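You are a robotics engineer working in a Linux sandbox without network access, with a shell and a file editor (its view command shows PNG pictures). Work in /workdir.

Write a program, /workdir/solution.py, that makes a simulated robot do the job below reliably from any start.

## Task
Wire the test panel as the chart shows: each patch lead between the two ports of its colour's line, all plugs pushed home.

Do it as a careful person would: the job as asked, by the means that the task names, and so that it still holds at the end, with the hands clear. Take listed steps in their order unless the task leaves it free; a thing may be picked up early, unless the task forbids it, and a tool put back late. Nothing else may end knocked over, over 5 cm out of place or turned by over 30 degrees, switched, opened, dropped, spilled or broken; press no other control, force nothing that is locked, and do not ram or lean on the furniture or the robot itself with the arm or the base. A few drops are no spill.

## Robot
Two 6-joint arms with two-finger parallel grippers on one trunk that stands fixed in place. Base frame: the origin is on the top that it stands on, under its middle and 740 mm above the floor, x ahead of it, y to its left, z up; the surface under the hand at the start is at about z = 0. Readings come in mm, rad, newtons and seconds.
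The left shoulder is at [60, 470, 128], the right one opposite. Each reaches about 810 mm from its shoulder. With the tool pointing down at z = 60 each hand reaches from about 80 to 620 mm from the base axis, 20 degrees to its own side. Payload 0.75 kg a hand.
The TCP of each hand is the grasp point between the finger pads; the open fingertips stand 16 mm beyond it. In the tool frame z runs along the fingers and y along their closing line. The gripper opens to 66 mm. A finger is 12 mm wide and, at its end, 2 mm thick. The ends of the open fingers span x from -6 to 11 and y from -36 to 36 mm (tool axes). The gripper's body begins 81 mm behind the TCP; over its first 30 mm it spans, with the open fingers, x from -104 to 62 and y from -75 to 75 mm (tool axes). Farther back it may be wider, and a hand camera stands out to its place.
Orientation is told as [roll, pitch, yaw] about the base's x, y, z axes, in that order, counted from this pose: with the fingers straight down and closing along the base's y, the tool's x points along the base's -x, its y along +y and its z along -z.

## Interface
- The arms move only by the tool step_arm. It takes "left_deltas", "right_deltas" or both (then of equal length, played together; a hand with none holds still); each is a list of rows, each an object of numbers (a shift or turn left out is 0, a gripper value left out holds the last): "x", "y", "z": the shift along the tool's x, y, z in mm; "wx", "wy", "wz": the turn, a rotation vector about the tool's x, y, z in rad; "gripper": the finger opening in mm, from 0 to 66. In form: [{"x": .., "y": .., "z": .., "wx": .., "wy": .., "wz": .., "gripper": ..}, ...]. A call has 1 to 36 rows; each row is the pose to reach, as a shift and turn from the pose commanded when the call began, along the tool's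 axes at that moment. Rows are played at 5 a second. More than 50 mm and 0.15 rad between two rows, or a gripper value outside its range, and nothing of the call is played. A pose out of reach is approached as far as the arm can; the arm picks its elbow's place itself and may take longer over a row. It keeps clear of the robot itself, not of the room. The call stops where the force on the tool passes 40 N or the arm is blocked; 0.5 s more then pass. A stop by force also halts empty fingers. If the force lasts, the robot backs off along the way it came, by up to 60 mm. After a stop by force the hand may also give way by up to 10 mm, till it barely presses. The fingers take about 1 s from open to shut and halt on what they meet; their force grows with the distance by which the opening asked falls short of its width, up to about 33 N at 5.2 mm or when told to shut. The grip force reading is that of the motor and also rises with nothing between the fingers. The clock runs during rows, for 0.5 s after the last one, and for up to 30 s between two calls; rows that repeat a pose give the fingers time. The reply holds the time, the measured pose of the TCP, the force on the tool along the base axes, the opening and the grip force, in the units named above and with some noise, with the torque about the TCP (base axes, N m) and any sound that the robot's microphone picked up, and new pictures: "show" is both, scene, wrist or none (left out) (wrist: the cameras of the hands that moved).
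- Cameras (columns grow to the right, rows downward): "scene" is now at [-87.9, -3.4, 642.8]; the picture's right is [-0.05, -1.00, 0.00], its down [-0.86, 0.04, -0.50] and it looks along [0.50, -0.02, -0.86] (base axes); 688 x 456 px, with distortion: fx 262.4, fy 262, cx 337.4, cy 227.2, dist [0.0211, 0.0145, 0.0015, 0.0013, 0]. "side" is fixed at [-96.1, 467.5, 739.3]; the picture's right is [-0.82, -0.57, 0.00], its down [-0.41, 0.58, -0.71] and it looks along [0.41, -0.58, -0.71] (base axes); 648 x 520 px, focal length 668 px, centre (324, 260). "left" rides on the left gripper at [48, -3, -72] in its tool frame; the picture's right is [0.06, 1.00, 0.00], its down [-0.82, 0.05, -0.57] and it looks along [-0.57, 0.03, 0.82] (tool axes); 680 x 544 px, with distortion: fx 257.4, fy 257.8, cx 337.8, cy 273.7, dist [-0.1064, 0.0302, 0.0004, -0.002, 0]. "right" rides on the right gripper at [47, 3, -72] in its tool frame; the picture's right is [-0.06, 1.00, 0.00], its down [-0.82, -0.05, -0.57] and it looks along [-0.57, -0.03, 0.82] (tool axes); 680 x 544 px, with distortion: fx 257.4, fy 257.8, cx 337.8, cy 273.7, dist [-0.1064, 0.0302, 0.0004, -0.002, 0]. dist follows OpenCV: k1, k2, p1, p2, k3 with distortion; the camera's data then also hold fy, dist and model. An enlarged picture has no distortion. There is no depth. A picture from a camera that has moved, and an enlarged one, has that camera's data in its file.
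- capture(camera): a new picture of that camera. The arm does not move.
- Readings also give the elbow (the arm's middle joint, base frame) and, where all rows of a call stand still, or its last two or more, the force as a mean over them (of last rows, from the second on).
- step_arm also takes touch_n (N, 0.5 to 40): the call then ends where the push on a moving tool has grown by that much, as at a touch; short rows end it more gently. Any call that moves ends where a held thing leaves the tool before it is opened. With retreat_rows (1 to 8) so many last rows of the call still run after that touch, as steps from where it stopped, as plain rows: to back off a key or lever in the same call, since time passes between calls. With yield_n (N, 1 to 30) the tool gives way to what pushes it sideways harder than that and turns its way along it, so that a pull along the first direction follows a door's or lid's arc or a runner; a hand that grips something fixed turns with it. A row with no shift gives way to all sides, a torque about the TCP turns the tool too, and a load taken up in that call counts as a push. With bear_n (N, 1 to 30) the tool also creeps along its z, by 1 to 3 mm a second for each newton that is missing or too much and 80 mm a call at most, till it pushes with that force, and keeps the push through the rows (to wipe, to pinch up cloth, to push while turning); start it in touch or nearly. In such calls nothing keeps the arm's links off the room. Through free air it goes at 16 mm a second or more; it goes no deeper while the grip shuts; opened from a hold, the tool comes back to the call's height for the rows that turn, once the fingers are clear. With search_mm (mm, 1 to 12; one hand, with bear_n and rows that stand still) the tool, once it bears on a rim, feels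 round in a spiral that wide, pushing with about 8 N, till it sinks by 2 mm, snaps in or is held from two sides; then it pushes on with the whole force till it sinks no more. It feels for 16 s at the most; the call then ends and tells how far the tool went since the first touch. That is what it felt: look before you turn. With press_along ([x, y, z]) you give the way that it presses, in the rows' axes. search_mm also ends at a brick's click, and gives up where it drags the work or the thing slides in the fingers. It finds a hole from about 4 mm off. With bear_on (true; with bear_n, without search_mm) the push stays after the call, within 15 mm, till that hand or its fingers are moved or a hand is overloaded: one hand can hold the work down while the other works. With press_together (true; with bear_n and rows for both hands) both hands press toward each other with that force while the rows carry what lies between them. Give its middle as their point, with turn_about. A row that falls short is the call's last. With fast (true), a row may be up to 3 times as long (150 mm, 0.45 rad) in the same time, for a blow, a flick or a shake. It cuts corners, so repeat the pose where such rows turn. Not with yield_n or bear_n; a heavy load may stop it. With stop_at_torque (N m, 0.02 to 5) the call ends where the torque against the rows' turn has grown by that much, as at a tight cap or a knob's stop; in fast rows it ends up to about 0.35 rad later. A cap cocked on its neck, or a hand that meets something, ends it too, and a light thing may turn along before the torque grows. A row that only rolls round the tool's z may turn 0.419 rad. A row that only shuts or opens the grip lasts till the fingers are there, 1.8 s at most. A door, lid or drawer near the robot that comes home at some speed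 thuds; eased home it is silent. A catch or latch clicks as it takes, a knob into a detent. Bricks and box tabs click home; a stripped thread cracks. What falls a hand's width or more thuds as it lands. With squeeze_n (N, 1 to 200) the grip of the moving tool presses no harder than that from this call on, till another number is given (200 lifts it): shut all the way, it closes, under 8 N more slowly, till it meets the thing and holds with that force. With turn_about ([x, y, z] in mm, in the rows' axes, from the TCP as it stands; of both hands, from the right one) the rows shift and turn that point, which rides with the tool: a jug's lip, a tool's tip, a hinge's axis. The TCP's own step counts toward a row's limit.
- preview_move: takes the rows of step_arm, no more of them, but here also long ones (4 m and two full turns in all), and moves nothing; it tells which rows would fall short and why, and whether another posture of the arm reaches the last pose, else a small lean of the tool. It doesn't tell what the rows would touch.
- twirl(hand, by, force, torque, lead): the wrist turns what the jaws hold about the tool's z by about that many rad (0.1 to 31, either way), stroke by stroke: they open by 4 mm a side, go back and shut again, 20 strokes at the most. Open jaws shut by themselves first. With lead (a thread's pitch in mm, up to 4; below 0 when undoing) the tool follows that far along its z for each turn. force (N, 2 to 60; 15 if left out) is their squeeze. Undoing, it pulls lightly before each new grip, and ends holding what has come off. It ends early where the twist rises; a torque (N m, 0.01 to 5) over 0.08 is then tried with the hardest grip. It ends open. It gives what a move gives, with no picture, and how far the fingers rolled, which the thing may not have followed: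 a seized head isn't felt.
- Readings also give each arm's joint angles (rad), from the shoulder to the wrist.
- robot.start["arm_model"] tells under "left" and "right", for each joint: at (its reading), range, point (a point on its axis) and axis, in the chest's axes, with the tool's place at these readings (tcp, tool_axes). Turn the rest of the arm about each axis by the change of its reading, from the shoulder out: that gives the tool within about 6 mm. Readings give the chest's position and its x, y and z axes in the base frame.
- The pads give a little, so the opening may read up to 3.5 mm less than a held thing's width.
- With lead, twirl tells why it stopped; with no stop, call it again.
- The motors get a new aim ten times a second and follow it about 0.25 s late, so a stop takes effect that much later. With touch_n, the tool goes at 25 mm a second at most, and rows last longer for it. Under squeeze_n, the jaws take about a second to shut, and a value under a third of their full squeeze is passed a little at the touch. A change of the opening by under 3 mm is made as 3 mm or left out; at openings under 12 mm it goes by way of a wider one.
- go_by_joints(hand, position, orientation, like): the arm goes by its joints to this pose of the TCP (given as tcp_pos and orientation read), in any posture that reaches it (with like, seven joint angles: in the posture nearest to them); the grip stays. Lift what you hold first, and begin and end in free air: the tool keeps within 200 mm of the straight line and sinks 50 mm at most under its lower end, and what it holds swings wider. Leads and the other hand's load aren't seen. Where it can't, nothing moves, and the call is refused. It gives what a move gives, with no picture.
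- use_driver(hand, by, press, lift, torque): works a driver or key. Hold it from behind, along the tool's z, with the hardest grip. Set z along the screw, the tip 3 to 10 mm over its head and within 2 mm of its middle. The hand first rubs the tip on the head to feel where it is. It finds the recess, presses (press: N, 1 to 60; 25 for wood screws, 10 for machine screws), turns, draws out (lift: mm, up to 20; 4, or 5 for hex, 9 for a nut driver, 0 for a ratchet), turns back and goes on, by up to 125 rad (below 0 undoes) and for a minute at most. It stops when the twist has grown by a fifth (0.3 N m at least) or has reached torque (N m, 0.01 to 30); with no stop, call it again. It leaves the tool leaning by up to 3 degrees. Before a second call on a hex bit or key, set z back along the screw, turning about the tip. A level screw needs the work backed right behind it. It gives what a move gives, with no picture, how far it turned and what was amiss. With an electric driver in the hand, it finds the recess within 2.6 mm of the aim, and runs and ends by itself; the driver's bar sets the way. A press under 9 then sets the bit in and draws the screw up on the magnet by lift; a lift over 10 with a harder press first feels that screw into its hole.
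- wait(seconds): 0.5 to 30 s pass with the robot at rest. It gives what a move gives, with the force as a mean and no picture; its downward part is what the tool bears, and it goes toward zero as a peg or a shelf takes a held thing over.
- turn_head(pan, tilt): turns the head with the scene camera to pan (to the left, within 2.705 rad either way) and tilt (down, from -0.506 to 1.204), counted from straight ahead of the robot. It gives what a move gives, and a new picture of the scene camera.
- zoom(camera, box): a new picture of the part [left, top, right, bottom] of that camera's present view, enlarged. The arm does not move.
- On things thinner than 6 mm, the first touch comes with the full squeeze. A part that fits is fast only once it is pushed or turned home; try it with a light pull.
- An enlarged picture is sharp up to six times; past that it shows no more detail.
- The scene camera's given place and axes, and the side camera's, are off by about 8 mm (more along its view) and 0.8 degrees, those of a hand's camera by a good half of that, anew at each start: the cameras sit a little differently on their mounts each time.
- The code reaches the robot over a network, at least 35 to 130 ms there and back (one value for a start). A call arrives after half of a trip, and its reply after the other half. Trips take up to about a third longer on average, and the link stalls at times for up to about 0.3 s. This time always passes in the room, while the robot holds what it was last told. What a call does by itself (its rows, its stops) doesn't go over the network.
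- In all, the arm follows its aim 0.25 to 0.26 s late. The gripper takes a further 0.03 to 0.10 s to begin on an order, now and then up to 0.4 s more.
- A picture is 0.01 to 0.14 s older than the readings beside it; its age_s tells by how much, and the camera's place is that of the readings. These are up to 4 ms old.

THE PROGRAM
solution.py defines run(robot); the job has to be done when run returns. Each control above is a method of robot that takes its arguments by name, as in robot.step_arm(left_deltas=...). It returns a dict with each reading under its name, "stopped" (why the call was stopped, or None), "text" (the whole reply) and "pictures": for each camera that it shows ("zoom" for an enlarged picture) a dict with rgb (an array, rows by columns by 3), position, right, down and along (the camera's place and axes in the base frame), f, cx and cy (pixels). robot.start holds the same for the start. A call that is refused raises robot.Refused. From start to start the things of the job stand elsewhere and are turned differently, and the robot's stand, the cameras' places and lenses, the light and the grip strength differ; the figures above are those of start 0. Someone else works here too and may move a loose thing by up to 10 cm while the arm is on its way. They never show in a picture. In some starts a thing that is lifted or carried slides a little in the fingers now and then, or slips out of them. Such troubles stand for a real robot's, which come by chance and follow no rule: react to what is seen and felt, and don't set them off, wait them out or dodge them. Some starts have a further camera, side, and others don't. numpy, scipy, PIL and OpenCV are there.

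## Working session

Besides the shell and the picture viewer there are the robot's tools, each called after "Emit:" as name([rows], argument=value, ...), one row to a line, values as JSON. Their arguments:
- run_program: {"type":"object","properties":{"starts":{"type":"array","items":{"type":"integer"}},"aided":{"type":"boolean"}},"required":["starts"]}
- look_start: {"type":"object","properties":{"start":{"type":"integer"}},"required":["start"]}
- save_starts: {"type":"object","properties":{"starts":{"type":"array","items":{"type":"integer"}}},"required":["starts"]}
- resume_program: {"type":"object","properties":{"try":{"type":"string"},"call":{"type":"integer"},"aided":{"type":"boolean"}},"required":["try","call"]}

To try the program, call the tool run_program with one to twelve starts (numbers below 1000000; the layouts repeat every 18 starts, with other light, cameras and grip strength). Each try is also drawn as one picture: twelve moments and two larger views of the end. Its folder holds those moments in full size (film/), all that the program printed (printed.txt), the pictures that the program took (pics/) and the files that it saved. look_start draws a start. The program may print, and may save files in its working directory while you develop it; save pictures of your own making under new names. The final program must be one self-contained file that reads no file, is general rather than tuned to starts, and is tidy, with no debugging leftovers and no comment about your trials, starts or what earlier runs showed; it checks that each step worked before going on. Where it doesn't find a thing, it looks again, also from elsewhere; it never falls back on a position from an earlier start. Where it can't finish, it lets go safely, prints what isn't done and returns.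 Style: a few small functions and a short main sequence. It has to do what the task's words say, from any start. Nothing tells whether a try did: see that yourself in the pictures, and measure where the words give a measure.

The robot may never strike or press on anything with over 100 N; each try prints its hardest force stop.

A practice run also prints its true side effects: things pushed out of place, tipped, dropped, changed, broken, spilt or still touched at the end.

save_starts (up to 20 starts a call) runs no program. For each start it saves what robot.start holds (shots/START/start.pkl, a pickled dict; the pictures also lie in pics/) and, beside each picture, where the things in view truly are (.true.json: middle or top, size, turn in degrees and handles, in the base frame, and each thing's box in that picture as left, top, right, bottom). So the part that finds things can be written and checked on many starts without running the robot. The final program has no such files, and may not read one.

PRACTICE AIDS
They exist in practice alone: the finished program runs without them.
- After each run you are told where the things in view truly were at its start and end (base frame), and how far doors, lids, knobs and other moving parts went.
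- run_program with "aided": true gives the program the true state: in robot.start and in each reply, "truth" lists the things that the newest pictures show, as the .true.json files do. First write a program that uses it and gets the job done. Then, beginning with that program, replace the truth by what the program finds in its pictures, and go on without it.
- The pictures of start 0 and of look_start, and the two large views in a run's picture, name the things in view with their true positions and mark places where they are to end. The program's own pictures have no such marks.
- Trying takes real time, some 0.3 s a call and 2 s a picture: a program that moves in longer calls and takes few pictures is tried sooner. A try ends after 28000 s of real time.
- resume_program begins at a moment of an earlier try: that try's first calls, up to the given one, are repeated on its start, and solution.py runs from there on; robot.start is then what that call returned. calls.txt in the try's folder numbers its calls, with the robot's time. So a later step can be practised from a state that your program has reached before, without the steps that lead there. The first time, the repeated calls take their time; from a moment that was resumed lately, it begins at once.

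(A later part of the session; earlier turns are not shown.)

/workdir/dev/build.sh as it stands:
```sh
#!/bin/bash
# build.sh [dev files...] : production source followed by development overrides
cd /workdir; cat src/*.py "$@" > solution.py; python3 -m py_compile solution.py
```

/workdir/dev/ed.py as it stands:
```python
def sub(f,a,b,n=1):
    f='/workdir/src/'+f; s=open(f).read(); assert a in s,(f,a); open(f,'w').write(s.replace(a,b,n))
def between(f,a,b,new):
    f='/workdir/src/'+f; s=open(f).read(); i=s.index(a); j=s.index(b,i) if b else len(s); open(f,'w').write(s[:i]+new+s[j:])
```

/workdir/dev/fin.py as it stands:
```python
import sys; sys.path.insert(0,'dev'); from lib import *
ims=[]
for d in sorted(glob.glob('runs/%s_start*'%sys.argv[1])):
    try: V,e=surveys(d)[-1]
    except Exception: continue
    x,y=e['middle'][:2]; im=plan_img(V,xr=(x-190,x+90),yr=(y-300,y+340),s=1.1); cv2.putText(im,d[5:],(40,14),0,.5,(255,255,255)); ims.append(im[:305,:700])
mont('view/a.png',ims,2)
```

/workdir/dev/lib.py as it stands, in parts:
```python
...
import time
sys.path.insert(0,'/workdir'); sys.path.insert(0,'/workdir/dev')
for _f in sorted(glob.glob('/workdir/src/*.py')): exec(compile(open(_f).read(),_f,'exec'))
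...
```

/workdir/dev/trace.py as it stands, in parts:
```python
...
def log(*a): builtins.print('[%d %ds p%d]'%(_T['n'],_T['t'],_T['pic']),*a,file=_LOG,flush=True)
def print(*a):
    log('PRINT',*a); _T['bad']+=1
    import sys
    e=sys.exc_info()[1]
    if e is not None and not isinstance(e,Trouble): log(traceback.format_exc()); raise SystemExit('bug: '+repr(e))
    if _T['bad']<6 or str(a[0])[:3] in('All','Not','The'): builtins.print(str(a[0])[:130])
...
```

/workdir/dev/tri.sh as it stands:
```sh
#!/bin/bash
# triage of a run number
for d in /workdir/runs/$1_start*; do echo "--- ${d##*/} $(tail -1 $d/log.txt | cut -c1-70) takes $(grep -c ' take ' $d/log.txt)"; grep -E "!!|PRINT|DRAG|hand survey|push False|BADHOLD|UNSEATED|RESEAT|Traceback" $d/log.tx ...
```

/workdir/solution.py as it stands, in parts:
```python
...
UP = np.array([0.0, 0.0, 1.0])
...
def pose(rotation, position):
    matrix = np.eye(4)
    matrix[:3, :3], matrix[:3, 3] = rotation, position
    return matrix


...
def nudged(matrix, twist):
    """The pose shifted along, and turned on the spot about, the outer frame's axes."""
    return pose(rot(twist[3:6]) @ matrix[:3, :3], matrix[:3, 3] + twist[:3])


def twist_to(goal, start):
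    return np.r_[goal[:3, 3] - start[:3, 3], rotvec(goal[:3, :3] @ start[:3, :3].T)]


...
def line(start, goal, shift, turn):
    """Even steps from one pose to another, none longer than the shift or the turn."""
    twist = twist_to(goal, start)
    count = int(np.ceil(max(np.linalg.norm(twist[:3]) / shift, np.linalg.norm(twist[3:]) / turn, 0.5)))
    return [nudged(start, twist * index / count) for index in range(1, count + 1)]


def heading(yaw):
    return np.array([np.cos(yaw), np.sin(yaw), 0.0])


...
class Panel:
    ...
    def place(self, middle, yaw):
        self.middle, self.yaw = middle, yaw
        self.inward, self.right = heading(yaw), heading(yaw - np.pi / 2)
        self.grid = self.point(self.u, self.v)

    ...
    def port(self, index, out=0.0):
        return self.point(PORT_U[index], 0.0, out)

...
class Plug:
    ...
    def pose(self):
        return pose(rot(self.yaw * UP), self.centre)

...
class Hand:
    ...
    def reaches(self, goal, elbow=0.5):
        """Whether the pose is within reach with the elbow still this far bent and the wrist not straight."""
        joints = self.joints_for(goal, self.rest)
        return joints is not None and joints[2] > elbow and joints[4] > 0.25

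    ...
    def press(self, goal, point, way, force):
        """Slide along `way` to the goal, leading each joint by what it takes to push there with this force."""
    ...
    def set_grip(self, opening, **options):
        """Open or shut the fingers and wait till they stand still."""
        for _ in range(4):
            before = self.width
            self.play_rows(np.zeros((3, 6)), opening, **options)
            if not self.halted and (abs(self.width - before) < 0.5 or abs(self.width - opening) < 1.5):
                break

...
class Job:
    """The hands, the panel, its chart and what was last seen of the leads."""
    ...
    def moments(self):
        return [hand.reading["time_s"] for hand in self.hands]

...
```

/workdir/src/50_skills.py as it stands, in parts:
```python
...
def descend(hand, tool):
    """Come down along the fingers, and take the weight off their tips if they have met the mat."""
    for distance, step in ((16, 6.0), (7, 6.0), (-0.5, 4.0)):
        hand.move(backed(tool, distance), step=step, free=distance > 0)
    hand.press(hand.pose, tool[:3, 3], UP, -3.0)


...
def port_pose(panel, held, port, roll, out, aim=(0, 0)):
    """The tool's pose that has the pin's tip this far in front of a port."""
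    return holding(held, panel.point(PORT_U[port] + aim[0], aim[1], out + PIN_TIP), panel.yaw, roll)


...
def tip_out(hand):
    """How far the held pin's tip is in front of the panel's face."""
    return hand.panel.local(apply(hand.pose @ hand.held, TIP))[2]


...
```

```bash
cd /workdir; cp -r src /tmp/src_024; cat > /tmp/e2.py <<'EOF'
import sys; sys.path.insert(0,'/workdir/dev')
from ed import *
sub('50_skills.py','''    hand.press(hand.pose, tool[:3, 3], UP, -3.0)
''','''    if hand.reading[hand.side + "_wrist_force"][2] > 8:
        hand.press(hand.pose, tool[:3, 3], UP, -6.0)
''')
EOF
python /tmp/e2.py
cat > dev/faults.py <<'EOF'


# ---- fault injection
_F={'rng':None,'partial':set(),'drop':set(),'n':0,'panel':-1,'slide':set()}
_run2=run
def run(robot):
    r=_F['rng']=np.random.default_rng(int(abs(robot.start['left_tcp_pos'][0]*100+robot.start['pictures']['scene']['rgb'].sum()))%100000)
    _F['partial']=set(r.choice(12,3,replace=False).tolist()); _F['drop']=set(r.choice(13,3,replace=False).tolist()); _F['panel']=int(r.integers(0,3)); _F['slide']=set(r.choice(14,3,replace=False).tolist())
    log('FAULTS',_F); _run2(robot)
_push=push
def push(hand,port,roll,aim):
    if port not in _F['partial']: return _push(hand,port,roll,aim)
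    force=0.0
    for _ in range(20):
        out=tip_out(hand)
        if out<-8 or force>9: break
        hand.press(port_pose(hand.panel,hand.held,port,roll,out-2,aim),hand.panel.port(port),hand.panel.inward,force)
        force+=3.0*(out-tip_out(hand)<0.7)
    if tip_out(hand)>-7: return _push(hand,port,roll,aim)
    _F['partial'].discard(port); log('FAULT partial',port,tip_out(hand)); hand.press(hand.pose,hand.panel.port(port),hand.panel.inward,-2.0)
    return True
_plug_in=plug_in
def plug_in(hand,port):
    n=_F['n']; _F['n']+=1; r=_F['rng']
    global carry
    _c=carry
    def c(hand,*goals):
        if n in _F['drop']:
            mid=line(hand.pose,goals[0],1e3,10)[0] if r.random()<.5 else nudged(hand.pose,twist_to(goals[0],hand.pose)*r.random())
            if not hand.reaches(mid): mid=goals[0]
            _c(hand,mid); log('FAULT drop at',hand.pose[:3,3]); hand.set_grip(18); hand.set_grip(0)
        if n in _F['slide']:
            d=np.r_[r.uniform(-4,4),0,r.uniform(-2,2),0,r.uniform(-.2,.2),0]; log('FAULT slide',d*[1,1,1,57,57,57]); hand.held=nudged(hand.held,d)
        _c(hand,*goals)
    carry=c
    try: _plug_in(hand,port)
    finally: carry=_c
_ins=Job.inspect
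def _inspect(j):
    if _F['n']==_F['panel']+1 and j.seen_after!=j.moments():
        _F['panel']+=4; r=_F['rng']; a=r.uniform(0,6.28); d=heading(a)*r.uniform(30,100); t=np.radians(r.uniform(-20,20)); log('FAULT panel',d,np.degrees(t),'was',j.panel.middle,np.degrees(j.panel.yaw)); j.panel.place(j.panel.middle+d,j.panel.yaw+t)
    _ins(j)
Job.inspect=_inspect
EOF
sed -i 's/UNSEATED|RESEAT|Traceback/UNSEATED|RESEAT|Traceback|FAULT /' dev/tri.sh; dev/build.sh dev/trace.py dev/faults.py; python -c "import ast;ast.parse(open('solution.py').read())"
```

```text
(no output)
```

Emit:
run_program(starts=[62,59])

```text
start 62: the program ran to its end; ended at 1252 s after 1059 calls; force stops 0; side effects: none; picture: runs/025_start62/film.png
truly, at the start (base frame, mm): red patch lead middle [198.0, -31.0, 3.0]; red panel plug middle [297.0, -18.0, 7.0], turned -97.0 degrees; red panel plug middle [291.0, -66.0, 7.0], turned -97.0 degrees; yellow patch lead middle [250.0, 251.0, 3.0]; yellow panel plug middle [349.0, 242.0, 7.0], turned -109.0 degrees; yellow panel plug middle [334.0, 196.0, 7.0], turned -109.0 degrees; green patch lead middle [244.0, 55.0, 3.0]; green panel plug middle [342.0, 72.0, 7.0], turned -94.0 degrees; green panel plug middle [339.0, 24.0, 7.0], turned -94.0 degrees; blue patch lead middle [187.0, -291.0, 3.0]; blue panel plug middle [276.0, -247.0, 7.0], turned -78.0 degrees; blue panel plug middle [286.0, -293.0, 7.0], turned -78.0 degrees; white patch lead middle [234.0, 141.0, 3.0]; white panel plug middle [332.0, 154.0, 7.0], turned -96.0 degrees; white panel plug middle [326.0, 106.0, 7.0], turned -96.0 degrees; black patch lead middle [199.0, -139.0, 3.0]
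truly, at the end (base frame, mm): red patch lead middle [321.0, 159.0, 33.0]; red panel plug middle [406.0, 126.0, 42.0], turned 86.0 degrees; red panel plug middle [409.0, 172.0, 42.0], turned 86.0 degrees; yellow patch lead middle [310.0, 18.0, 22.0]; yellow panel plug middle [403.0, 82.0, 42.0], turned -94.0 degrees; yellow panel plug middle [394.0, -53.0, 42.0], turned -94.0 degrees; green patch lead middle [303.0, -185.0, 27.0]; green panel plug middle [392.0, -98.0, 42.0], turned -94.0 degrees; green panel plug middle [380.0, -277.0, 42.0], turned -94.0 degrees; blue patch lead middle [291.0, -207.0, 22.0]; blue panel plug middle [386.0, -187.0, 42.0], turned -94.0 degrees; blue panel plug middle [383.0, -233.0, 42.0], turned -94.0 degrees; white patch lead middle [305.0, -72.0, 22.0]; white panel plug middle [397.0, -8.0, 42.0], turned -94.0 degrees; white panel plug middle [389.0, -143.0, 42.0], turned -94.0 degrees; black patch lead middle [322.0, 133.0, 28.0]
wire: the plug has slipped in the right hand
wire: the plug has slipped in the right hand
wire: the plug has slipped in the left hand
wire: the panel's face is not where it was
All twelve plugs are home.

start 59: the program ran to its end; ended at 1214 s after 1016 calls; force stops 0; side effects: none; picture: runs/025_start59/film.png
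truly, at the start (base frame, mm): red patch lead middle [272.0, -17.0, 3.0]; red panel plug middle [362.0, 25.0, 7.0], turned -79.0 degrees; red panel plug middle [371.0, -22.0, 7.0], turned -79.0 degrees; yellow patch lead middle [299.0, 331.0, 3.0]; yellow panel plug middle [399.0, 328.0, 7.0], turned -105.0 degrees; yellow panel plug middle [386.0, 282.0, 7.0], turned -105.0 degrees; green patch lead middle [288.0, 82.0, 3.0]; green panel plug middle [378.0, 123.0, 7.0], turned -79.0 degrees; green panel plug middle [387.0, 76.0, 7.0], turned -79.0 degrees; blue patch lead middle [284.0, -246.0, 3.0]; blue panel plug middle [364.0, -186.0, 7.0], turned -67.0 degrees; blue panel plug middle [382.0, -231.0, 7.0], turned -67.0 degrees; white patch lead middle [192.0, 147.0, 3.0]; white panel plug middle [291.0, 141.0, 7.0], turned -107.0 degrees; white panel plug middle [277.0, 95.0, 7.0], turned -107.0 degrees; black patch lead middle [201.0, -43.0, 4.0]
truly, at the end (base frame, mm): red patch lead middle [334.0, 190.0, 20.0]; red panel plug middle [426.0, 218.0, 42.0], turned -91.0 degrees; red panel plug middle [426.0, 172.0, 42.0], turned -91.0 degrees; yellow patch lead middle [335.0, 61.0, 22.0]; yellow panel plug middle [425.0, 128.0, 42.0], turned -91.0 degrees; yellow panel plug middle [423.0, -8.0, 42.0], turned -91.0 degrees; green patch lead middle [338.0, -142.0, 27.0]; green panel plug middle [423.0, -52.0, 42.0], turned -91.0 degrees; green panel plug middle [420.0, -232.0, 42.0], turned -91.0 degrees; blue patch lead middle [327.0, -166.0, 22.0]; blue panel plug middle [422.0, -142.0, 42.0], turned -91.0 degrees; blue panel plug middle [421.0, -188.0, 42.0], turned -91.0 degrees; white patch lead middle [335.0, -31.0, 21.0]; white panel plug middle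 [424.0, 38.0, 42.0], turned -91.0 degrees; white panel plug middle [422.0, -98.0, 42.0], turned -91.0 degrees; black patch lead middle [343.0, 172.0, 26.0]
wire: the plug has slipped in the left hand
wire: the plug sits too crookedly in the right hand
wire: the plug has slipped in the right hand
wire: the plug has slipped in the left hand
All twelve plugs are home.
```

```bash
cd /workdir; dev/tri.sh 025 200; grep -A1 "FAULT panel" runs/025_start*/log.txt | cut -d: -f2- | cut -c1-150 | grep follow; grep follow runs/025_start62/log.txt | awk '{printf "%s %s %s %s %s| ",$1,$5,$6,$7,$8}'
```

```text
--- 025_start59 [1016 1209s p371] END real 906 cpu 84 MB 376 takes 20
[289 368s p108] FAULT partial 11 -8.66868164605761
[293 376s p108] FAULT panel [ 47.5 -17.6   0. ] -8.749858684811255 was [445.5  16.1  42.5] -0.6936608120665588
[295 376s p110] UNSEATED 9:0.5/0.45 10:0.7/0.46 11:6.8/0.42
[298 376s p113]   RESEAT right 11 6.799999999999979
[307 394s p115] FAULT slide [-2.5  0.  -2.   0.   3.9  0. ]
[405 504s p148] FAULT drop at [324.3 -90.7  81.1]
[413 512s p151] PRINT wire: the plug has slipped in the left hand
[434 538s p160] PRINT wire: the plug sits too crookedly in the right hand
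[441 554s p160] FAULT panel [  4.7 -70.5   0. ] -13.208176229497672 was [445.6  16.1  42.5] -0.6801602954857588
[459 575s p169] FAULT drop at [314.8 -95.   85.1]
[461 577s p169] FAULT slide [-1.5  0.  -0.3  0.   5.5  0. ]
[467 583s p172] PRINT wire: the plug has slipped in the right hand
[590 725s p215] FAULT drop at [319.7  -5.3  81.1]
[598 732s p218] PRINT wire: the plug has slipped in the left hand
[601 741s p218] FAULT panel [ -3.3 -47.6   0. ] -19.526624537563357 was [445.6  16.1  42.5] -0.6745840915917963
[618 762s p227] FAULT slide [ 1.8  0.  -0.9  0.   8.2  0. ]
[642 784s p235] FAULT partial 6 -8.833819131345273
[649 793s p238] UNSEATED 5:0.5/0.46 6:5.8/0.41 7:0.5/0.43 8:0.6/0.48 9:0.5/0.44 10:0.7/0.45 11:0.6/0.42
[652 793s p241]   RESEAT right 6 5.800000000000008
[735 889s p268] FAULT partial 3 -8.75421982771393
[743 898s p272] UNSEATED 3:8.8/0.37 5:0.4/0.45 6:0.2/0.47 7:0.5/0.42 8:0.7/0.48 9:0.6/0.44 10:0.7/0.44 11:0.6/0.42
[746 898s p275]   RESEAT left 3 8.800000000000015
[789 952s p285] FAULT panel [-60.2  25.8   0. ] 15.950561512507932 was [445.7  16.1  42.5] -0.6770633651210297
[953 1131s p347] hand survey left 375.779870783114 60.0
[956 1140s p348] hand survey right 375.779870783114 -60.0
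[959 1147s p349] hand survey left 375.779870783114 200.0
[1005 1209s p360] FAULT panel [-36.8  46.7   0. ] 9.392649678197028 was [445.8  16.1  42.5] -0.6907424598216274
    final seated 12 max gap 1.0 min score 0.43
--- 025_start62 [1059 1247s p385] END real 947 cpu 85 MB 372 takes 21
[210 275s p82] FAULT slide [1.6 0.  1.7 0.  9.  0. ]
[259 330s p98] FAULT slide [2.5 0.  0.2 0.  4.1 0. ]
[293 369s p106] FAULT panel [ 40.8 -20.1   0. ] -16.128329195674436 was [396.8 -36.4  42.5] -1.1912619612174613
[331 411s p122] FAULT partial 7 -8.823376487037143
[338 420s p125] UNSEATED 7:6.8/0.43 9:0.8/0.45 10:0.7/0.47 11:0.6/0.49
[341 420s p128]   RESEAT right 7 6.799999999999947
[351 437s p130] FAULT drop at [317.7 -99.7  58.6]
[359 446s p133] PRINT wire: the plug has slipped in the right hand
[379 473s p141] FAULT drop at [ 273.7 -100.3   84.9]
[387 481s p144] PRINT wire: the plug has slipped in the right hand
[439 542s p160] FAULT panel [-43.4  14.7   0. ] 14.30731803747016 was [396.9 -36.4  42.5] -1.1824569188526626
[652 787s p236] FAULT partial 3 -8.88285797617038
[656 796s p236] FAULT panel [26.9 36.4  0. ] 4.47169467720078 was [397.  -36.5  42.5] -1.1764952160965352
[660 796s p240] UNSEATED 3:8.5/0.40 5:0.4/0.45 6:0.4/0.47 7:0.6/0.43 8:0.6/0.48 9:0.7/0.49 10:0.8/0.46 11:0.7/0.47
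[663 796s p243]   RESEAT left 3 8.500000000000032
[723 872s p263] FAULT drop at [276.3 124.4  81.3]
[725 875s p263] FAULT slide [-0.3  0.   1.1  0.  -8.6  0. ]
[731 880s p266] PRINT wire: the plug has slipped in the left hand
[785 942s p284]    push False 0:0.9 0:-0.9 0:-0.9 3:-1.1 6:-4.2 6:-7.1 6:-8.1 6:-8.4 9:-8.7 12:-8.7 15:-9.0 18:-9.7 18:-10.6 18:-12.4 18:-15.0 18:-17.7 18:-21.4 -2:-20.8 [ -1.6   1.7 -20.8]
[788 947s p285] PRINT wire: the panel's face is not where it was
[799 962s p289] UNSEATED 2:-0.6/0.22 3:0.1/0.46 5:0.3/0.46 6:0.6/0.46 7:0.8/0.45 8:0.4/0.47 9:0.7/0.45 10:0.8/0.45 11:0.6/0.47
[847 1018s p303] FAULT panel [-8.9 89.1  0. ] -16.26468948989849 was [404.6 -34.7  42.5] -2.868827610409843
[943 1122s p339] FAULT partial 4 -9.218085381647857
[951 1132s p343] UNSEATED 1:0.4/0.44 2:0.5/0.48 3:0.3/0.46 4:7.6/0.42 5:0.6/0.47 6:0.5/0.44 7:0.9/0.44 8:0.5/0.47 9:0.4/0.45 10:0.5/0.47 11:0.4/0.46
[954 1132s p346]   RESEAT left 4 7.599999999999987
[1048 1247s p374] FAULT panel [-64.   15.8   0. ] 8.272738063949143 was [410.9 -33.7  42.5] -4.249843403436515
    final seated 12 max gap 0.7 min score 0.44
runs/025_start59/log.txt-[294 376s p109] follow [445.6  16.2] -0.69 385
runs/025_start59/log.txt-[442 554s p161] follow [445.6  16.1] -0.67 364
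runs/025_start59/log.txt-[602 741s p219] follow [445.7  16.2] -0.67 327
runs/025_start59/log.txt-[790 952s p286] follow [445.7  16.1] -0.69 278
runs/025_start59/log.txt-[1006 1209s p361] follow [446.   16.1] -0.71 231
runs/025_start62/log.txt-[294 369s p107] follow [396.8 -36.5] -1.18 368
runs/025_start62/log.txt-[440 542s p161] follow [396.9 -36.4] -1.18 357
runs/025_start62/log.txt-[657 796s p237] follow [397.  -36.5] -1.18 284
runs/025_start62/log.txt-[848 1018s p304] follow [404.7 -34.8] -2.89 262
runs/025_start62/log.txt-[1049 1247s p375] follow [410.8 -33.6] -4.24 228
[28 [396.9 -36.5] -1.19 423| [48 [396.8 -36.4] -1.2 418| [75 [396.8 -36.4] -1.2 417| [96 [396.8 -36.4] -1.2 416| [123 [396.8 -36.4] -1.2 419| [144 [396.8 -36.4] -1.2 419| [194 [396.8 -36.4] -1.19 397| [244 [396.8 -36.4] -1.19 385| [294 [396.8 -36.5] -1.18 368| [336 [396.9 -36.5] -1.19 367| [363 [396.9 -36.4] -1.18 377| [391 [396.9 -36.4] -1.18 380| [440 [396.9 -36.4] -1.18 357| [463 [396.9 -36.5] -1.18 356| [513 [396.9 -36.4] -1.18 343| [563 [397. -36.5] -1.18 320| [612 [397. -36.5] -1.18 295| [657 [397. -36.5] -1.18 284| [704 [397. -36.5] -1.18 280| [735 [397. -36.5] -1.18 276| [796 [404.6 -34.7] -2.87 283| [848 [404.7 -34.8] -2.89 262| [902 [410.8 -33.6] -4.24 253| [948 [410.8 -33.7] -4.25 236| [998 [410.9 -33.7] -4.25 234| [1049 [410.8 -33.6] -4.24 228| [1056 [410.9 -33.7] -4.25 230| 
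```

```bash
cd /workdir; awk -F'[][ ]' '$2>=700 && $2<=905' runs/025_start62/log.txt | cut -c1-250 | grep -vE "follow|seated|sight|down|eased"
```

```text
[700 843s p253]    push True 0:-0.7 0:-1.3 3:-2.4 3:-2.4 6:-2.5 9:-7.5 9:-9.3 9:-9.8 12:-10.6 12:-10.9 15:-15.0* 15:-15.0 -2:-15.0 [ -0.2  -0.4 -15. ]
[710 851s p260] == WIRE yellow []
[710 851s p260] == WIRE red [2, 1]
[710 851s p260]   seen red(403,381,35|0.96) red(357,378,-5|0.84)
[710 851s p260]   take left red(357,378,-5|0.84) [20.  0.  0.] -2.0
[721 868s p262]    width 11.5 [-1.9 -0.  14. ]
[722 868s p263]    held [-1.5  0.2 12.4] pitch -24.2 score 0.49 tip moved [1.2 0.2 0.2]
[723 872s p263] FAULT drop at [276.3 124.4  81.3]
[725 875s p263] FAULT slide [-0.3  0.   1.1  0.  -8.6  0. ]
[728 878s p264]   line up 2 0 (0, 0)
[731 880s p266]    held [-11.9   0.6  15.2] pitch 14.7 score 0.19 tip moved [-10.2   0.3 -13. ]
[731 880s p266] PRINT wire: the plug has slipped in the left hand
[741 889s p273] == WIRE red [2, 1]
[741 889s p273]   seen red(355,316,30|0.97) red(292,108,-64|0.94)
[741 889s p273]   take left red(292,108,-64|0.94) [20.  0.  0.] -2.0
[751 907s p275]    width 11.5 [ 0.6 -0.  12.9]
[752 907s p276]    held [2.6 0.1 8.2] pitch -8.1 score 0.47 tip moved [  0.6   0.1 -10.4]
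[755 913s p277]   line up 2 0 (0, 0)
[758 915s p279]    held [3.3 0.1 7. ] pitch -10.6 score 0.44 tip moved [0.9 0.  0. ]
[763 918s p282]    held [3.  0.1 7.6] pitch -9.0 score 0.46 tip moved [-0.   0.  -0.2]
[767 921s p284]    tip [0.1 0.1 2.7]
[785 942s p284]    push False 0:0.9 0:-0.9 0:-0.9 3:-1.1 6:-4.2 6:-7.1 6:-8.1 6:-8.4 9:-8.7 12:-8.7 15:-9.0 18:-9.7 18:-10.6 18:-12.4 18:-15.0 18:-17.7 18:-21.4 -2:-20.8 [ -1.6   1.7 -20.8]
[786 946s p284]   line up 2 0 (0, 0)
[788 947s p285]     locate False 1 [0. 0. 0. 0. 0. 0.]
[788 947s p285] PRINT wire: the panel's face is not where it was
[789 949s p285]   lay left red(316,160,-1|0.00)
[799 962s p289] UNSEATED 2:-0.6/0.22 3:0.1/0.46 5:0.3/0.46 6:0.6/0.46 7:0.8/0.45 8:0.4/0.47 9:0.7/0.45 10:0.8/0.45 11:0.6/0.47
[802 962s p292] == WIRE red [2, 1]
[802 962s p292]   seen red(324,286,34|0.96) red(319,162,-2|0.97)
[802 962s p292]   take left red(319,162,-2|0.97) [20.  0.  0.] -2.0
[812 979s p294]    width 11.5 [-2.3  0.  13.6]
[813 979s p295]    held [-2.2  0.2 14. ] pitch -18.5 score 0.50 tip moved [-0.2  0.2 -0.3]
[816 983s p296]   line up 2 0 (0, 0)
[819 985s p298]    held [-2.2  0.2 14. ] pitch -18.5 score 0.47 tip moved [0. 0. 0.]
[824 988s p301]    held [-2.2  0.2 14. ] pitch -18.5 score 0.51 tip moved [0. 0. 0.]
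[828 991s p303]    tip [ 0.3 -0.1  2.1]
[844 1009s p303]    push True 0:-0.4 0:-2.6 0:-3.5 0:-4.1 3:-5.3 3:-6.9 3:-8.3 3:-9.2 3:-9.4 6:-10.2 6:-10.5 9:-11.0 12:-14.2* 12:-15.1 12:-15.2 -2:-15.1 [ -0.1  -0.6 -15.1]
[847 1018s p303] FAULT panel [-8.9 89.1  0. ] -16.26468948989849 was [404.6 -34.7  42.5] -2.868827610409843
[854 1018s p310] == WIRE red [1]
[854 1018s p310]   seen red(323,286,55|0.96)
[854 1018s p310]   take left red(323,286,55|0.96) [20.  0.  0.] -2.0
[865 1038s p312]    width 11.5 [-2.7  0.  13.9]
[866 1038s p313]    held [-3.1  0.1 13.4] pitch -18.4 score 0.49 tip moved [-0.6  0.1 -1.3]
[869 1044s p314]   line up 1 0 (0, 0)
[872 1046s p316]    held [-2.6  0.2 12.6] pitch -18.7 score 0.46 tip moved [ 0.6  0.1 -0.6]
[877 1049s p319]    held [-3.8  0.3 14.9] pitch -16.7 score 0.50 tip moved [-1.2  0.1  1. ]
[881 1052s p321]    tip [-1.4 -0.2  1.4]
[898 1072s p321]    push True 0:-0.6 0:-2.5 0:-4.2 0:-4.6 3:-5.8 3:-7.8 3:-8.7 3:-9.1 6:-9.8 9:-10.3 12:-10.6 15:-11.0 18:-13.2 18:-17.1 18:-21.9 18:-26.8* -2:-26.8 [ -1.5  -0.2 -26.8]
```

```bash
cd /workdir; cat dev/hv.py; python - <<'EOF'
import re,glob,numpy as np,collections
R=collections.defaultdict(list); M=collections.defaultdict(list)
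for d in sorted(glob.glob('runs/02[1345]_start*')):
    port=None; last=None; lastport=None
    for l in open(d+'/log.txt'):
        m=re.search(r'line up (\d+)',l)
        if m: port=int(m[1])
        m=re.search(r'push True.* (\d+):\S+\*',l)
        if m: R[port].append(int(m[1]))
        m=re.search(r'follow \[(.*)\] (\S+)',l)
        if m:
            p=np.r_[np.array(m[1].split(),float),float(m[2])]
            if last is not None and (abs(p[0]-last[0])>0.7 or abs(p[2]-last[2])>.15): M[port].append((d[5:],(p-last).round(1).tolist()))
            last=p
for p in sorted(R): print(p,sorted(R[p]))
for p in M: print(p,M[p])
EOF
```

```text
import sys; sys.path.insert(0,'dev'); from lib import *
ims=[]; pts,_=plug_edges()
for a in sys.argv[1:]:
    d,ns=a.split(':'); d=glob.glob('runs/'+d.replace('_','_start'))[0]; K=[(v,e) for t,v,e in kept(d) if t=='held']
    for n in ns.split(','):
        v,e=next((v,e) for v,e in K if e['n']>=int(n)); im=bgr(v,.8)
        for p in v.pixels(apply(inv(e['mount'])@e['held'],pts)): cv2.circle(im,tuple(map(int,p)),3,(255,0,255),-1)
        cv2.putText(im,'%s %d %.2f'%(d[5:],e['n'],e['score']),(5,25),0,.9,(0,255,255),2); ims.append(im)
mont('view/a.png',ims,4,300)
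0 [9, 9, 9, 12, 12, 12, 12, 12, 12, 15, 15, 15, 15, 15, 15, 15, 15, 18, 21, 21]
1 [9, 12, 12, 12, 12, 12, 12, 12, 12, 12, 12, 12, 12, 15, 15, 15, 18, 18, 18, 18]
2 [9, 12, 12, 12, 12, 12, 12, 12, 12, 12, 12, 12, 12, 15, 15, 15, 15, 15, 15, 15]
3 [12, 12, 12, 12, 12, 15, 15, 15, 15, 15, 15, 15, 15, 15, 15, 15, 18, 18, 21, 21]
4 [9, 12, 12, 12, 12, 12, 12, 15, 15, 15, 15, 15, 15, 15, 15, 15, 15, 15, 18, 21]
5 [12, 12, 12, 12, 15, 15, 15, 15, 15, 15, 15, 15, 15, 15, 15, 15, 15, 15, 18, 18]
6 [12, 12, 12, 12, 12, 12, 15, 15, 15, 15, 15, 15, 15, 15, 15, 15, 15, 15, 15, 21]
7 [12, 12, 12, 12, 12, 12, 15, 15, 15, 15, 15, 15, 15, 15, 15, 15, 15, 15, 18, 18]
8 [12, 12, 12, 12, 12, 12, 12, 12, 15, 15, 15, 15, 15, 15, 15, 15, 15, 15, 15, 15]
9 [12, 12, 12, 15, 15, 15, 15, 15, 15, 15, 15, 15, 15, 15, 15, 15, 15, 15, 15, 18]
10 [9, 12, 12, 12, 12, 12, 12, 12, 15, 15, 15, 15, 15, 15, 15, 15, 15, 15, 15, 18]
11 [9, 12, 12, 12, 12, 12, 12, 12, 12, 12, 12, 12, 15, 15, 15, 15, 15, 15, 15, 18]
4 [('021_start57', [1.1, 0.1, -0.2])]
0 [('024_start55', [2.5, 0.6, -0.6]), ('024_start59', [2.1, 0.5, -0.5])]
2 [('025_start62', [7.6, 1.8, -1.7])]
1 [('025_start62', [6.1, 1.2, -1.4])]
```

```bash
cd /workdir; cat >> dev/faults.py <<'EOF'
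_hang=hang_over
def hang_over(hand,spot):
    r=_F['rng']
    if r.random()>0.35: return _hang(hand,spot)
    k=[int(r.integers(0,5))]; mv=hand.move
    def m(*a,**kw):
        mv(*a,**kw); k[0]-=1
        if k[0]==-1: log('FAULT drop in hang',hand.pose[:3,3]); hand.set_grip(18); hand.set_grip(0)
    hand.move=m
    try: _hang(hand,spot)
    finally: del hand.move
EOF
sed -i "s/_F\['partial'\]=set(r.choice(12,3/_F['partial']=set(r.choice(12,2/; s/set(r.choice(13,3,replace=False)/set(r.choice(15,4,replace=False)/; s/_F\['panel'\]+=4/_F['panel']+=9/" dev/faults.py; dev/build.sh dev/trace.py dev/faults.py; python -c "import ast;ast.parse(open('solution.py').read())"; rm -rf runs/01*/pics runs/021*/pics
```

```text
(no output)
```

Emit:
run_program(starts=[48,50,33,54,56,71])

```text
start 48: the program ran to its end; ended at 1309 s after 1072 calls; force stops 0; side effects: none; picture: runs/026_start48/film.png
truly, at the start (base frame, mm): red patch lead middle [228.0, -67.0, 3.0]; red panel plug middle [324.0, -38.0, 7.0], turned -87.0 degrees; red panel plug middle [326.0, -86.0, 7.0], turned -87.0 degrees; yellow patch lead middle [249.0, 253.0, 3.0]; yellow panel plug middle [348.0, 249.0, 7.0], turned -106.0 degrees; yellow panel plug middle [335.0, 203.0, 7.0], turned -106.0 degrees; green patch lead middle [214.0, 69.0, 3.0]; green panel plug middle [313.0, 65.0, 7.0], turned -106.0 degrees; green panel plug middle [299.0, 19.0, 7.0], turned -106.0 degrees; blue patch lead middle [214.0, -234.0, 4.0]; blue panel plug middle [308.0, -237.0, 6.0], turned -108.0 degrees; blue panel plug middle [306.0, -283.0, 7.0], turned -106.0 degrees; white patch lead middle [244.0, 140.0, 3.0]; white panel plug middle [343.0, 151.0, 7.0], turned -97.0 degrees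; white panel plug middle [337.0, 104.0, 7.0], turned -97.0 degrees; black patch lead middle [205.0, -173.0, 4.0]
truly, at the end (base frame, mm): red patch lead middle [296.0, 177.0, 21.0]; red panel plug middle [388.0, 193.0, 42.0], turned -90.0 degrees; red panel plug middle [388.0, 147.0, 42.0], turned -90.0 degrees; yellow patch lead middle [299.0, 34.0, 21.0]; yellow panel plug middle [388.0, 103.0, 42.0], turned -90.0 degrees; yellow panel plug middle [388.0, -33.0, 42.0], turned -90.0 degrees; green patch lead middle [305.0, -169.0, 27.0]; green panel plug middle [388.0, -77.0, 42.0], turned -90.0 degrees; green panel plug middle [388.0, -257.0, 42.0], turned -90.0 degrees; blue patch lead middle [295.0, -192.0, 22.0]; blue panel plug middle [388.0, -167.0, 42.0], turned -90.0 degrees; blue panel plug middle [388.0, -213.0, 42.0], turned -90.0 degrees; white patch lead middle [300.0, -57.0, 22.0]; white panel plug middle [388.0, 13.0, 42.0], turned -90.0 degrees; white panel plug middle [388.0, -123.0, 42.0], turned -90.0 degrees; black patch lead middle [313.0, 146.0, 32.0]
wire: the plug has slipped in the right hand
wire: the plug has slipped in the left hand
wire: the plug has slipped in the left hand
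wire: the plug has slipped in the left hand
All twelve plugs are home.

start 50: the program ran to its end; ended at 1269 s after 1012 calls; force stops 0; side effects: none; picture: runs/026_start50/film.png
truly, at the start (base frame, mm): red patch lead middle [241.0, 11.0, 3.0]; red panel plug middle [338.0, 34.0, 7.0], turned -91.0 degrees; red panel plug middle [337.0, -14.0, 7.0], turned -91.0 degrees; yellow patch lead middle [245.0, 287.0, 4.0]; yellow panel plug middle [344.0, 328.0, 6.0], turned -75.0 degrees; yellow panel plug middle [337.0, 272.0, 7.0], turned -82.0 degrees; green patch lead middle [294.0, 88.0, 3.0]; green panel plug middle [390.0, 111.0, 7.0], turned -90.0 degrees; green panel plug middle [390.0, 63.0, 7.0], turned -90.0 degrees; blue patch lead middle [272.0, -238.0, 3.0]; blue panel plug middle [352.0, -179.0, 7.0], turned -68.0 degrees; blue panel plug middle [370.0, -224.0, 7.0], turned -68.0 degrees; white patch lead middle [276.0, 225.0, 3.0]; white panel plug middle [375.0, 219.0, 7.0], turned -108.0 degrees; white panel plug middle [361.0, 173.0, 7.0], turned -107.0 degrees; black patch lead middle [278.0, -71.0, 3.0]
truly, at the end (base frame, mm): red patch lead middle [368.0, 242.0, 25.0]; red panel plug middle [422.0, 229.0, 42.0], turned -87.0 degrees; red panel plug middle [423.0, 183.0, 42.0], turned -88.0 degrees; yellow patch lead middle [337.0, 68.0, 22.0]; yellow panel plug middle [424.0, 139.0, 42.0], turned -88.0 degrees; yellow panel plug middle [428.0, 3.0, 42.0], turned -89.0 degrees; green patch lead middle [349.0, -135.0, 26.0]; green panel plug middle [430.0, -41.0, 42.0], turned -88.0 degrees; green panel plug middle [435.0, -221.0, 42.0], turned -89.0 degrees; blue patch lead middle [339.0, -160.0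, 22.0]; blue panel plug middle [432.0, -131.0, 42.0], turned -88.0 degrees; blue panel plug middle [434.0, -177.0, 42.0], turned -88.0 degrees; white patch lead middle [340.0, -23.0, 22.0]; white panel plug middle [427.0, 49.0, 42.0], turned -88.0 degrees; white panel plug middle [431.0, -87.0, 42.0], turned -89.0 degrees; black patch lead middle [342.0, 180.0, 21.0]
wire: the plug has slipped in the right hand
wire: the plug has slipped in the left hand
wire: the plug has slipped in the left hand
wire: the plug has slipped in the left hand
All twelve plugs are home.

start 33: the program ran to its end; ended at 1214 s after 978 calls; force stops 0; side effects: none; picture: runs/026_start33/film.png
truly, at the start (base frame, mm): red patch lead middle [208.0, -43.0, 3.0]; red panel plug middle [304.0, -18.0, 7.0], turned -89.0 degrees; red panel plug middle [305.0, -66.0, 7.0], turned -89.0 degrees; yellow patch lead middle [214.0, 220.0, 3.0]; yellow panel plug middle [309.0, 252.0, 7.0], turned -85.0 degrees; yellow panel plug middle [313.0, 204.0, 7.0], turned -85.0 degrees; green patch lead middle [193.0, 22.0, 3.0]; green panel plug middle [283.0, 63.0, 7.0], turned -79.0 degrees; green panel plug middle [292.0, 16.0, 7.0], turned -79.0 degrees; blue patch lead middle [232.0, -233.0, 3.0]; blue panel plug middle [331.0, -220.0, 7.0], turned -97.0 degrees; blue panel plug middle [325.0, -268.0, 7.0], turned -97.0 degrees; white patch lead middle [222.0, 141.0, 3.0]; white panel plug middle [320.0, 155.0, 7.0], turned -95.0 degrees; white panel plug middle [316.0, 108.0, 7.0], turned -95.0 degrees; black patch lead middle [195.0, -136.0, 3.0]
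truly, at the end (base frame, mm): red patch lead middle [281.0, 148.0, 20.0]; red panel plug middle [373.0, 176.0, 42.0], turned -88.0 degrees; red panel plug middle [374.0, 130.0, 42.0], turned -88.0 degrees; yellow patch lead middle [289.0, 14.0, 22.0]; yellow panel plug middle [376.0, 86.0, 42.0], turned -88.0 degrees; yellow panel plug middle [381.0, -50.0, 42.0], turned -88.0 degrees; green patch lead middle [302.0, -189.0, 27.0]; green panel plug middle [382.0, -94.0, 42.0], turned -88.0 degrees; green panel plug middle [389.0, -273.0, 42.0], turned -88.0 degrees; blue patch lead middle [293.0, -211.0, 22.0]; blue panel plug middle [386.0, -184.0, 42.0], turned -88.0 degrees; blue panel plug middle [387.0, -230.0, 42.0], turned -88.0 degrees; white patch lead middle [293.0, -76.0, 22.0]; white panel plug middle [379.0, -4.0, 42.0], turned -88.0 degrees; white panel plug middle [384.0, -140.0, 42.0], turned -88.0 degrees; black patch lead middle [291.0, 126.0, 26.0]
wire: the plug has slipped in the right hand
wire: the plug has slipped in the left hand
wire: the plug has slipped in the left hand
wire: the plug has slipped in the left hand
All twelve plugs are home.

start 54: the program ran to its end; ended at 1208 s after 1006 calls; force stops 0; side effects: none; picture: runs/026_start54/film.png
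truly, at the start (base frame, mm): red patch lead middle [216.0, -22.0, 4.0]; red panel plug middle [316.0, -25.0, 6.0], turned -101.0 degrees; red panel plug middle [301.0, -69.0, 7.0], turned -106.0 degrees; yellow patch lead middle [141.0, 160.0, 3.0]; yellow panel plug middle [237.0, 188.0, 7.0], turned -88.0 degrees; yellow panel plug middle [239.0, 139.0, 7.0], turned -89.0 degrees; green patch lead middle [218.0, 36.0, 4.0]; green panel plug middle [313.0, 68.0, 6.0], turned -82.0 degrees; green panel plug middle [315.0, 24.0, 7.0], turned -86.0 degrees; blue patch lead middle [314.0, -284.0, 3.0]; blue panel plug middle [413.0, -282.0, 7.0], turned -103.0 degrees; blue panel plug middle [403.0, -329.0, 7.0], turned -103.0 degrees; white patch lead middle [231.0, 120.0, 3.0]; white panel plug middle [326.0, 150.0, 7.0], turned -87.0 degrees; white panel plug middle [329.0, 102.0, 7.0], turned -86.0 degrees; black patch lead middle [224.0, -145.0, 3.0]
truly, at the end (base frame, mm): red patch lead middle [279.0, 197.0, 21.0]; red panel plug middle [372.0, 226.0, 42.0], turned -89.0 degrees; red panel plug middle [372.0, 180.0, 42.0], turned -89.0 degrees; yellow patch lead middle [286.0, 64.0, 21.0]; yellow panel plug middle [373.0, 136.0, 42.0], turned -89.0 degrees; yellow panel plug middle [376.0, 0.0, 42.0], turned -89.0 degrees; green patch lead middle [299.0, -138.0, 25.0]; green panel plug middle [377.0, -44.0, 42.0], turned -89.0 degrees; green panel plug middle [381.0, -224.0, 42.0], turned -89.0 degrees; blue patch lead middle [292.0, -167.0, 23.0]; blue panel plug middle [380.0, -180.0, 42.0], turned -89.0 degrees; blue panel plug middle [379.0, -134.0, 42.0], turned -89.0 degrees; white patch lead middle [288.0, -25.0, 22.0]; white panel plug middle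 [375.0, 46.0, 42.0], turned -89.0 degrees; white panel plug middle [378.0, -90.0, 42.0], turned -89.0 degrees; black patch lead middle [288.0, 179.0, 36.0]
wire: the plug has slipped in the left hand
wire: the plug has slipped in the right hand
wire: the plug has slipped in the right hand
wire: the plug has slipped in the left hand
All twelve plugs are home.

start 56: the program ran to its end; ended at 1193 s after 1010 calls; force stops 0; side effects: none; picture: runs/026_start56/film.png
truly, at the start (base frame, mm): red patch lead middle [261.0, -4.0, 3.0]; red panel plug middle [358.0, 19.0, 7.0], turned -91.0 degrees; red panel plug middle [357.0, -29.0, 7.0], turned -91.0 degrees; yellow patch lead middle [217.0, 148.0, 4.0]; yellow panel plug middle [311.0, 181.0, 6.0], turned -84.0 degrees; yellow panel plug middle [316.0, 133.0, 6.0], turned -84.0 degrees; green patch lead middle [293.0, 82.0, 3.0]; green panel plug middle [391.0, 99.0, 7.0], turned -94.0 degrees; green panel plug middle [388.0, 51.0, 7.0], turned -94.0 degrees; blue patch lead middle [203.0, -215.0, 3.0]; blue panel plug middle [290.0, -165.0, 7.0], turned -74.0 degrees; blue panel plug middle [303.0, -211.0, 7.0], turned -74.0 degrees; white patch lead middle [292.0, 179.0, 3.0]; white panel plug middle [384.0, 216.0, 7.0], turned -81.0 degrees; white panel plug middle [391.0, 169.0, 7.0], turned -81.0 degrees; black patch lead middle [237.0, -89.0, 3.0]
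truly, at the end (base frame, mm): red patch lead middle [341.0, 217.0, 21.0]; red panel plug middle [434.0, 244.0, 42.0], turned -91.0 degrees; red panel plug middle [433.0, 198.0, 42.0], turned -91.0 degrees; yellow patch lead middle [341.0, 87.0, 22.0]; yellow panel plug middle [432.0, 154.0, 42.0], turned -91.0 degrees; yellow panel plug middle [429.0, 19.0, 42.0], turned -91.0 degrees; green patch lead middle [342.0, -115.0, 27.0]; green panel plug middle [428.0, -26.0, 42.0], turned -91.0 degrees; green panel plug middle [423.0, -205.0, 42.0], turned -92.0 degrees; blue patch lead middle [331.0, -139.0, 22.0]; blue panel plug middle [426.0, -115.0, 42.0], turned -91.0 degrees; blue panel plug middle [424.0, -161.0, 42.0], turned -91.0 degrees; white patch lead middle [340.0, -4.0, 22.0]; white panel plug middle [430.0, 64.0, 42.0], turned -91.0 degrees; white panel plug middle [426.0, -71.0, 42.0], turned -92.0 degrees; black patch lead middle [350.0, 199.0, 26.0]
wire: the plug has slipped in the left hand
wire: the plug has slipped in the left hand
wire: the plug has slipped in the left hand
wire: the plug has slipped in the left hand
All twelve plugs are home.

start 71: the program ran to its end; ended at 1168 s after 963 calls; force stops 0; side effects: none; picture: runs/026_start71/film.png
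truly, at the start (base frame, mm): red patch lead middle [211.0, -52.0, 3.0]; red panel plug middle [310.0, -42.0, 7.0], turned -99.0 degrees; red panel plug middle [303.0, -89.0, 7.0], turned -99.0 degrees; yellow patch lead middle [166.0, 233.0, 3.0]; yellow panel plug middle [264.0, 251.0, 7.0], turned -93.0 degrees; yellow panel plug middle [261.0, 203.0, 7.0], turned -93.0 degrees; green patch lead middle [246.0, 33.0, 3.0]; green panel plug middle [343.0, 52.0, 7.0], turned -93.0 degrees; green panel plug middle [341.0, 4.0, 7.0], turned -93.0 degrees; blue patch lead middle [365.0, -346.0, 3.0]; blue panel plug middle [440.0, -288.0, 7.0], turned -58.0 degrees; blue panel plug middle [465.0, -328.0, 7.0], turned -58.0 degrees; white patch lead middle [233.0, 112.0, 3.0]; white panel plug middle [319.0, 162.0, 7.0], turned -73.0 degrees; white panel plug middle [332.0, 116.0, 7.0], turned -73.0 degrees; black patch lead middle [202.0, -188.0, 3.0]
truly, at the end (base frame, mm): red patch lead middle [293.0, 209.0, 20.0]; red panel plug middle [385.0, 230.0, 42.0], turned -91.0 degrees; red panel plug middle [384.0, 184.0, 42.0], turned -91.0 degrees; yellow patch lead middle [292.0, 71.0, 23.0]; yellow panel plug middle [383.0, 140.0, 42.0], turned -91.0 degrees; yellow panel plug middle [380.0, 4.0, 42.0], turned -92.0 degrees; green patch lead middle [293.0, -130.0, 27.0]; green panel plug middle [379.0, -40.0, 42.0], turned -91.0 degrees; green panel plug middle [374.0, -220.0, 42.0], turned -92.0 degrees; blue patch lead middle [283.0, -141.0, 22.0]; blue panel plug middle [376.0, -130.0, 42.0], turned -92.0 degrees; blue panel plug middle [375.0, -176.0, 42.0], turned -91.0 degrees; white patch lead middle [290.0, -18.0, 22.0]; white panel plug middle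 [381.0, 50.0, 42.0], turned -91.0 degrees; white panel plug middle [377.0, -86.0, 42.0], turned -92.0 degrees; black patch lead middle [301.0, 185.0, 25.0]
wire: the plug has slipped in the right hand
wire: the plug has slipped in the right hand
wire: the plug has slipped in the left hand
wire: the plug has slipped in the left hand
All twelve plugs are home.
```

```bash
cd /workdir; dev/tri.sh 026 170 | grep -vE "FAULT (slide|panel|partial|drop at)|has slipped|RESEAT" | sed -E 's/UNSEATED.* ([0-9]+:[3-9]\.[0-9]\/[0-9.]+).*/UNSEATED \1/'; python dev/fin.py 026
```

```text
--- 026_start33 [978 1211s p360] END real 853 cpu 74 MB 370 takes 21
[67 82s p40] FAULT drop in hang [277.9 320.5 181.4]
[68 84s p40]    !! None ['heard: thud']
[367 475s p135] UNSEATED 7:7.4/0.42
[560 713s p205] UNSEATED 5:6.6/0.44
    final seated 12 max gap 1.0 min score 0.46
--- 026_start48 [1072 1306s p382] END real 914 cpu 81 MB 370 takes 23
[134 179s p59] FAULT drop in hang [288.1 -24.4 363.1]
[135 180s p59]    !! None ['heard: thud']
[370 504s p131] UNSEATED 11:7.2/0.42
[512 665s p180] UNSEATED 8:6.6/0.44
[739 933s p256]    push False 0:1.7 0:0.6 0:-0.6 0:-2.3 0:-3.2 0:-4.4 0:-4.7 3:-6.0 3:-6.3 6:-6.9 9:-9.2 9:-9.2 12:-9.5 15:-10.2 18:-10.7 21:-12.5 21:-13.2 -2:-13.1 [ -0.
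[1005 1235s p353]    BADHOLD
    final seated 12 max gap 1.0 min score 0.44
--- 026_start50 [1012 1265s p371] END real 890 cpu 80 MB 387 takes 21
[65 77s p40] FAULT drop in hang [392.4 389.2 322.1]
[66 78s p40]    !! None ['heard: thud']
[271 358s p102] UNSEATED 11:6.3/0.41
[761 960s p276]    BADHOLD
[786 993s p286]    BADHOLD
[906 1136s p330] hand survey left 388.5994768860785 60.0
[909 1145s p331] hand survey right 388.5994768860785 -60.0
[912 1153s p332] hand survey left 388.5994768860785 200.0
[955 1209s p347] UNSEATED 0:6.1/0.39
    final seated 12 max gap 0.9 min score 0.42
--- 026_start54 [1006 1205s p370] END real 865 cpu 75 MB 376 takes 22
[114 156s p53] FAULT drop in hang [348.2 430.  276.5]
[115 157s p53]    !! None ['heard: thud']
[338 430s p125] UNSEATED 7:6.7/0.41
[490 617s p179] UNSEATED 8:6.5/0.42
    final seated 12 max gap 1.0 min score 0.45
--- 026_start56 [1010 1190s p367] END real 866 cpu 77 MB 373 takes 20
[93 126s p47] FAULT drop in hang [351.  463.9 275.2]
[94 127s p47]    !! None ['heard: thud']
[342 428s p125] FAULT drop in hang [367.2 242.3 360. ]
[343 429s p125]    !! None ['heard: thud']
[455 574s p163]    !! None ['heard: thud']
[612 755s p217]    push False 0:0.3 0:-1.5 0:-3.6 0:-4.2 3:-5.4 3:-5.9 6:-6.4 9:-8.9 9:-9.1 12:-9.2 15:-9.9 15:-10.2 18:-10.7 21:-11.1 -2:-11.2 [ -0.1  -0.4 -11.2]
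[863 1035s p308] UNSEATED 4:6.6/0.46
[957 1141s p343] UNSEATED 0:6.0/0.42
    final seated 12 max gap 0.7 min score 0.45
--- 026_start71 [963 1165s p353] END real 829 cpu 73 MB 381 takes 20
[623 779s p228] UNSEATED 3:6.7/0.46
[747 926s p275] UNSEATED 2:7.1/0.47
    final seated 12 max gap 0.8 min score 0.44
```

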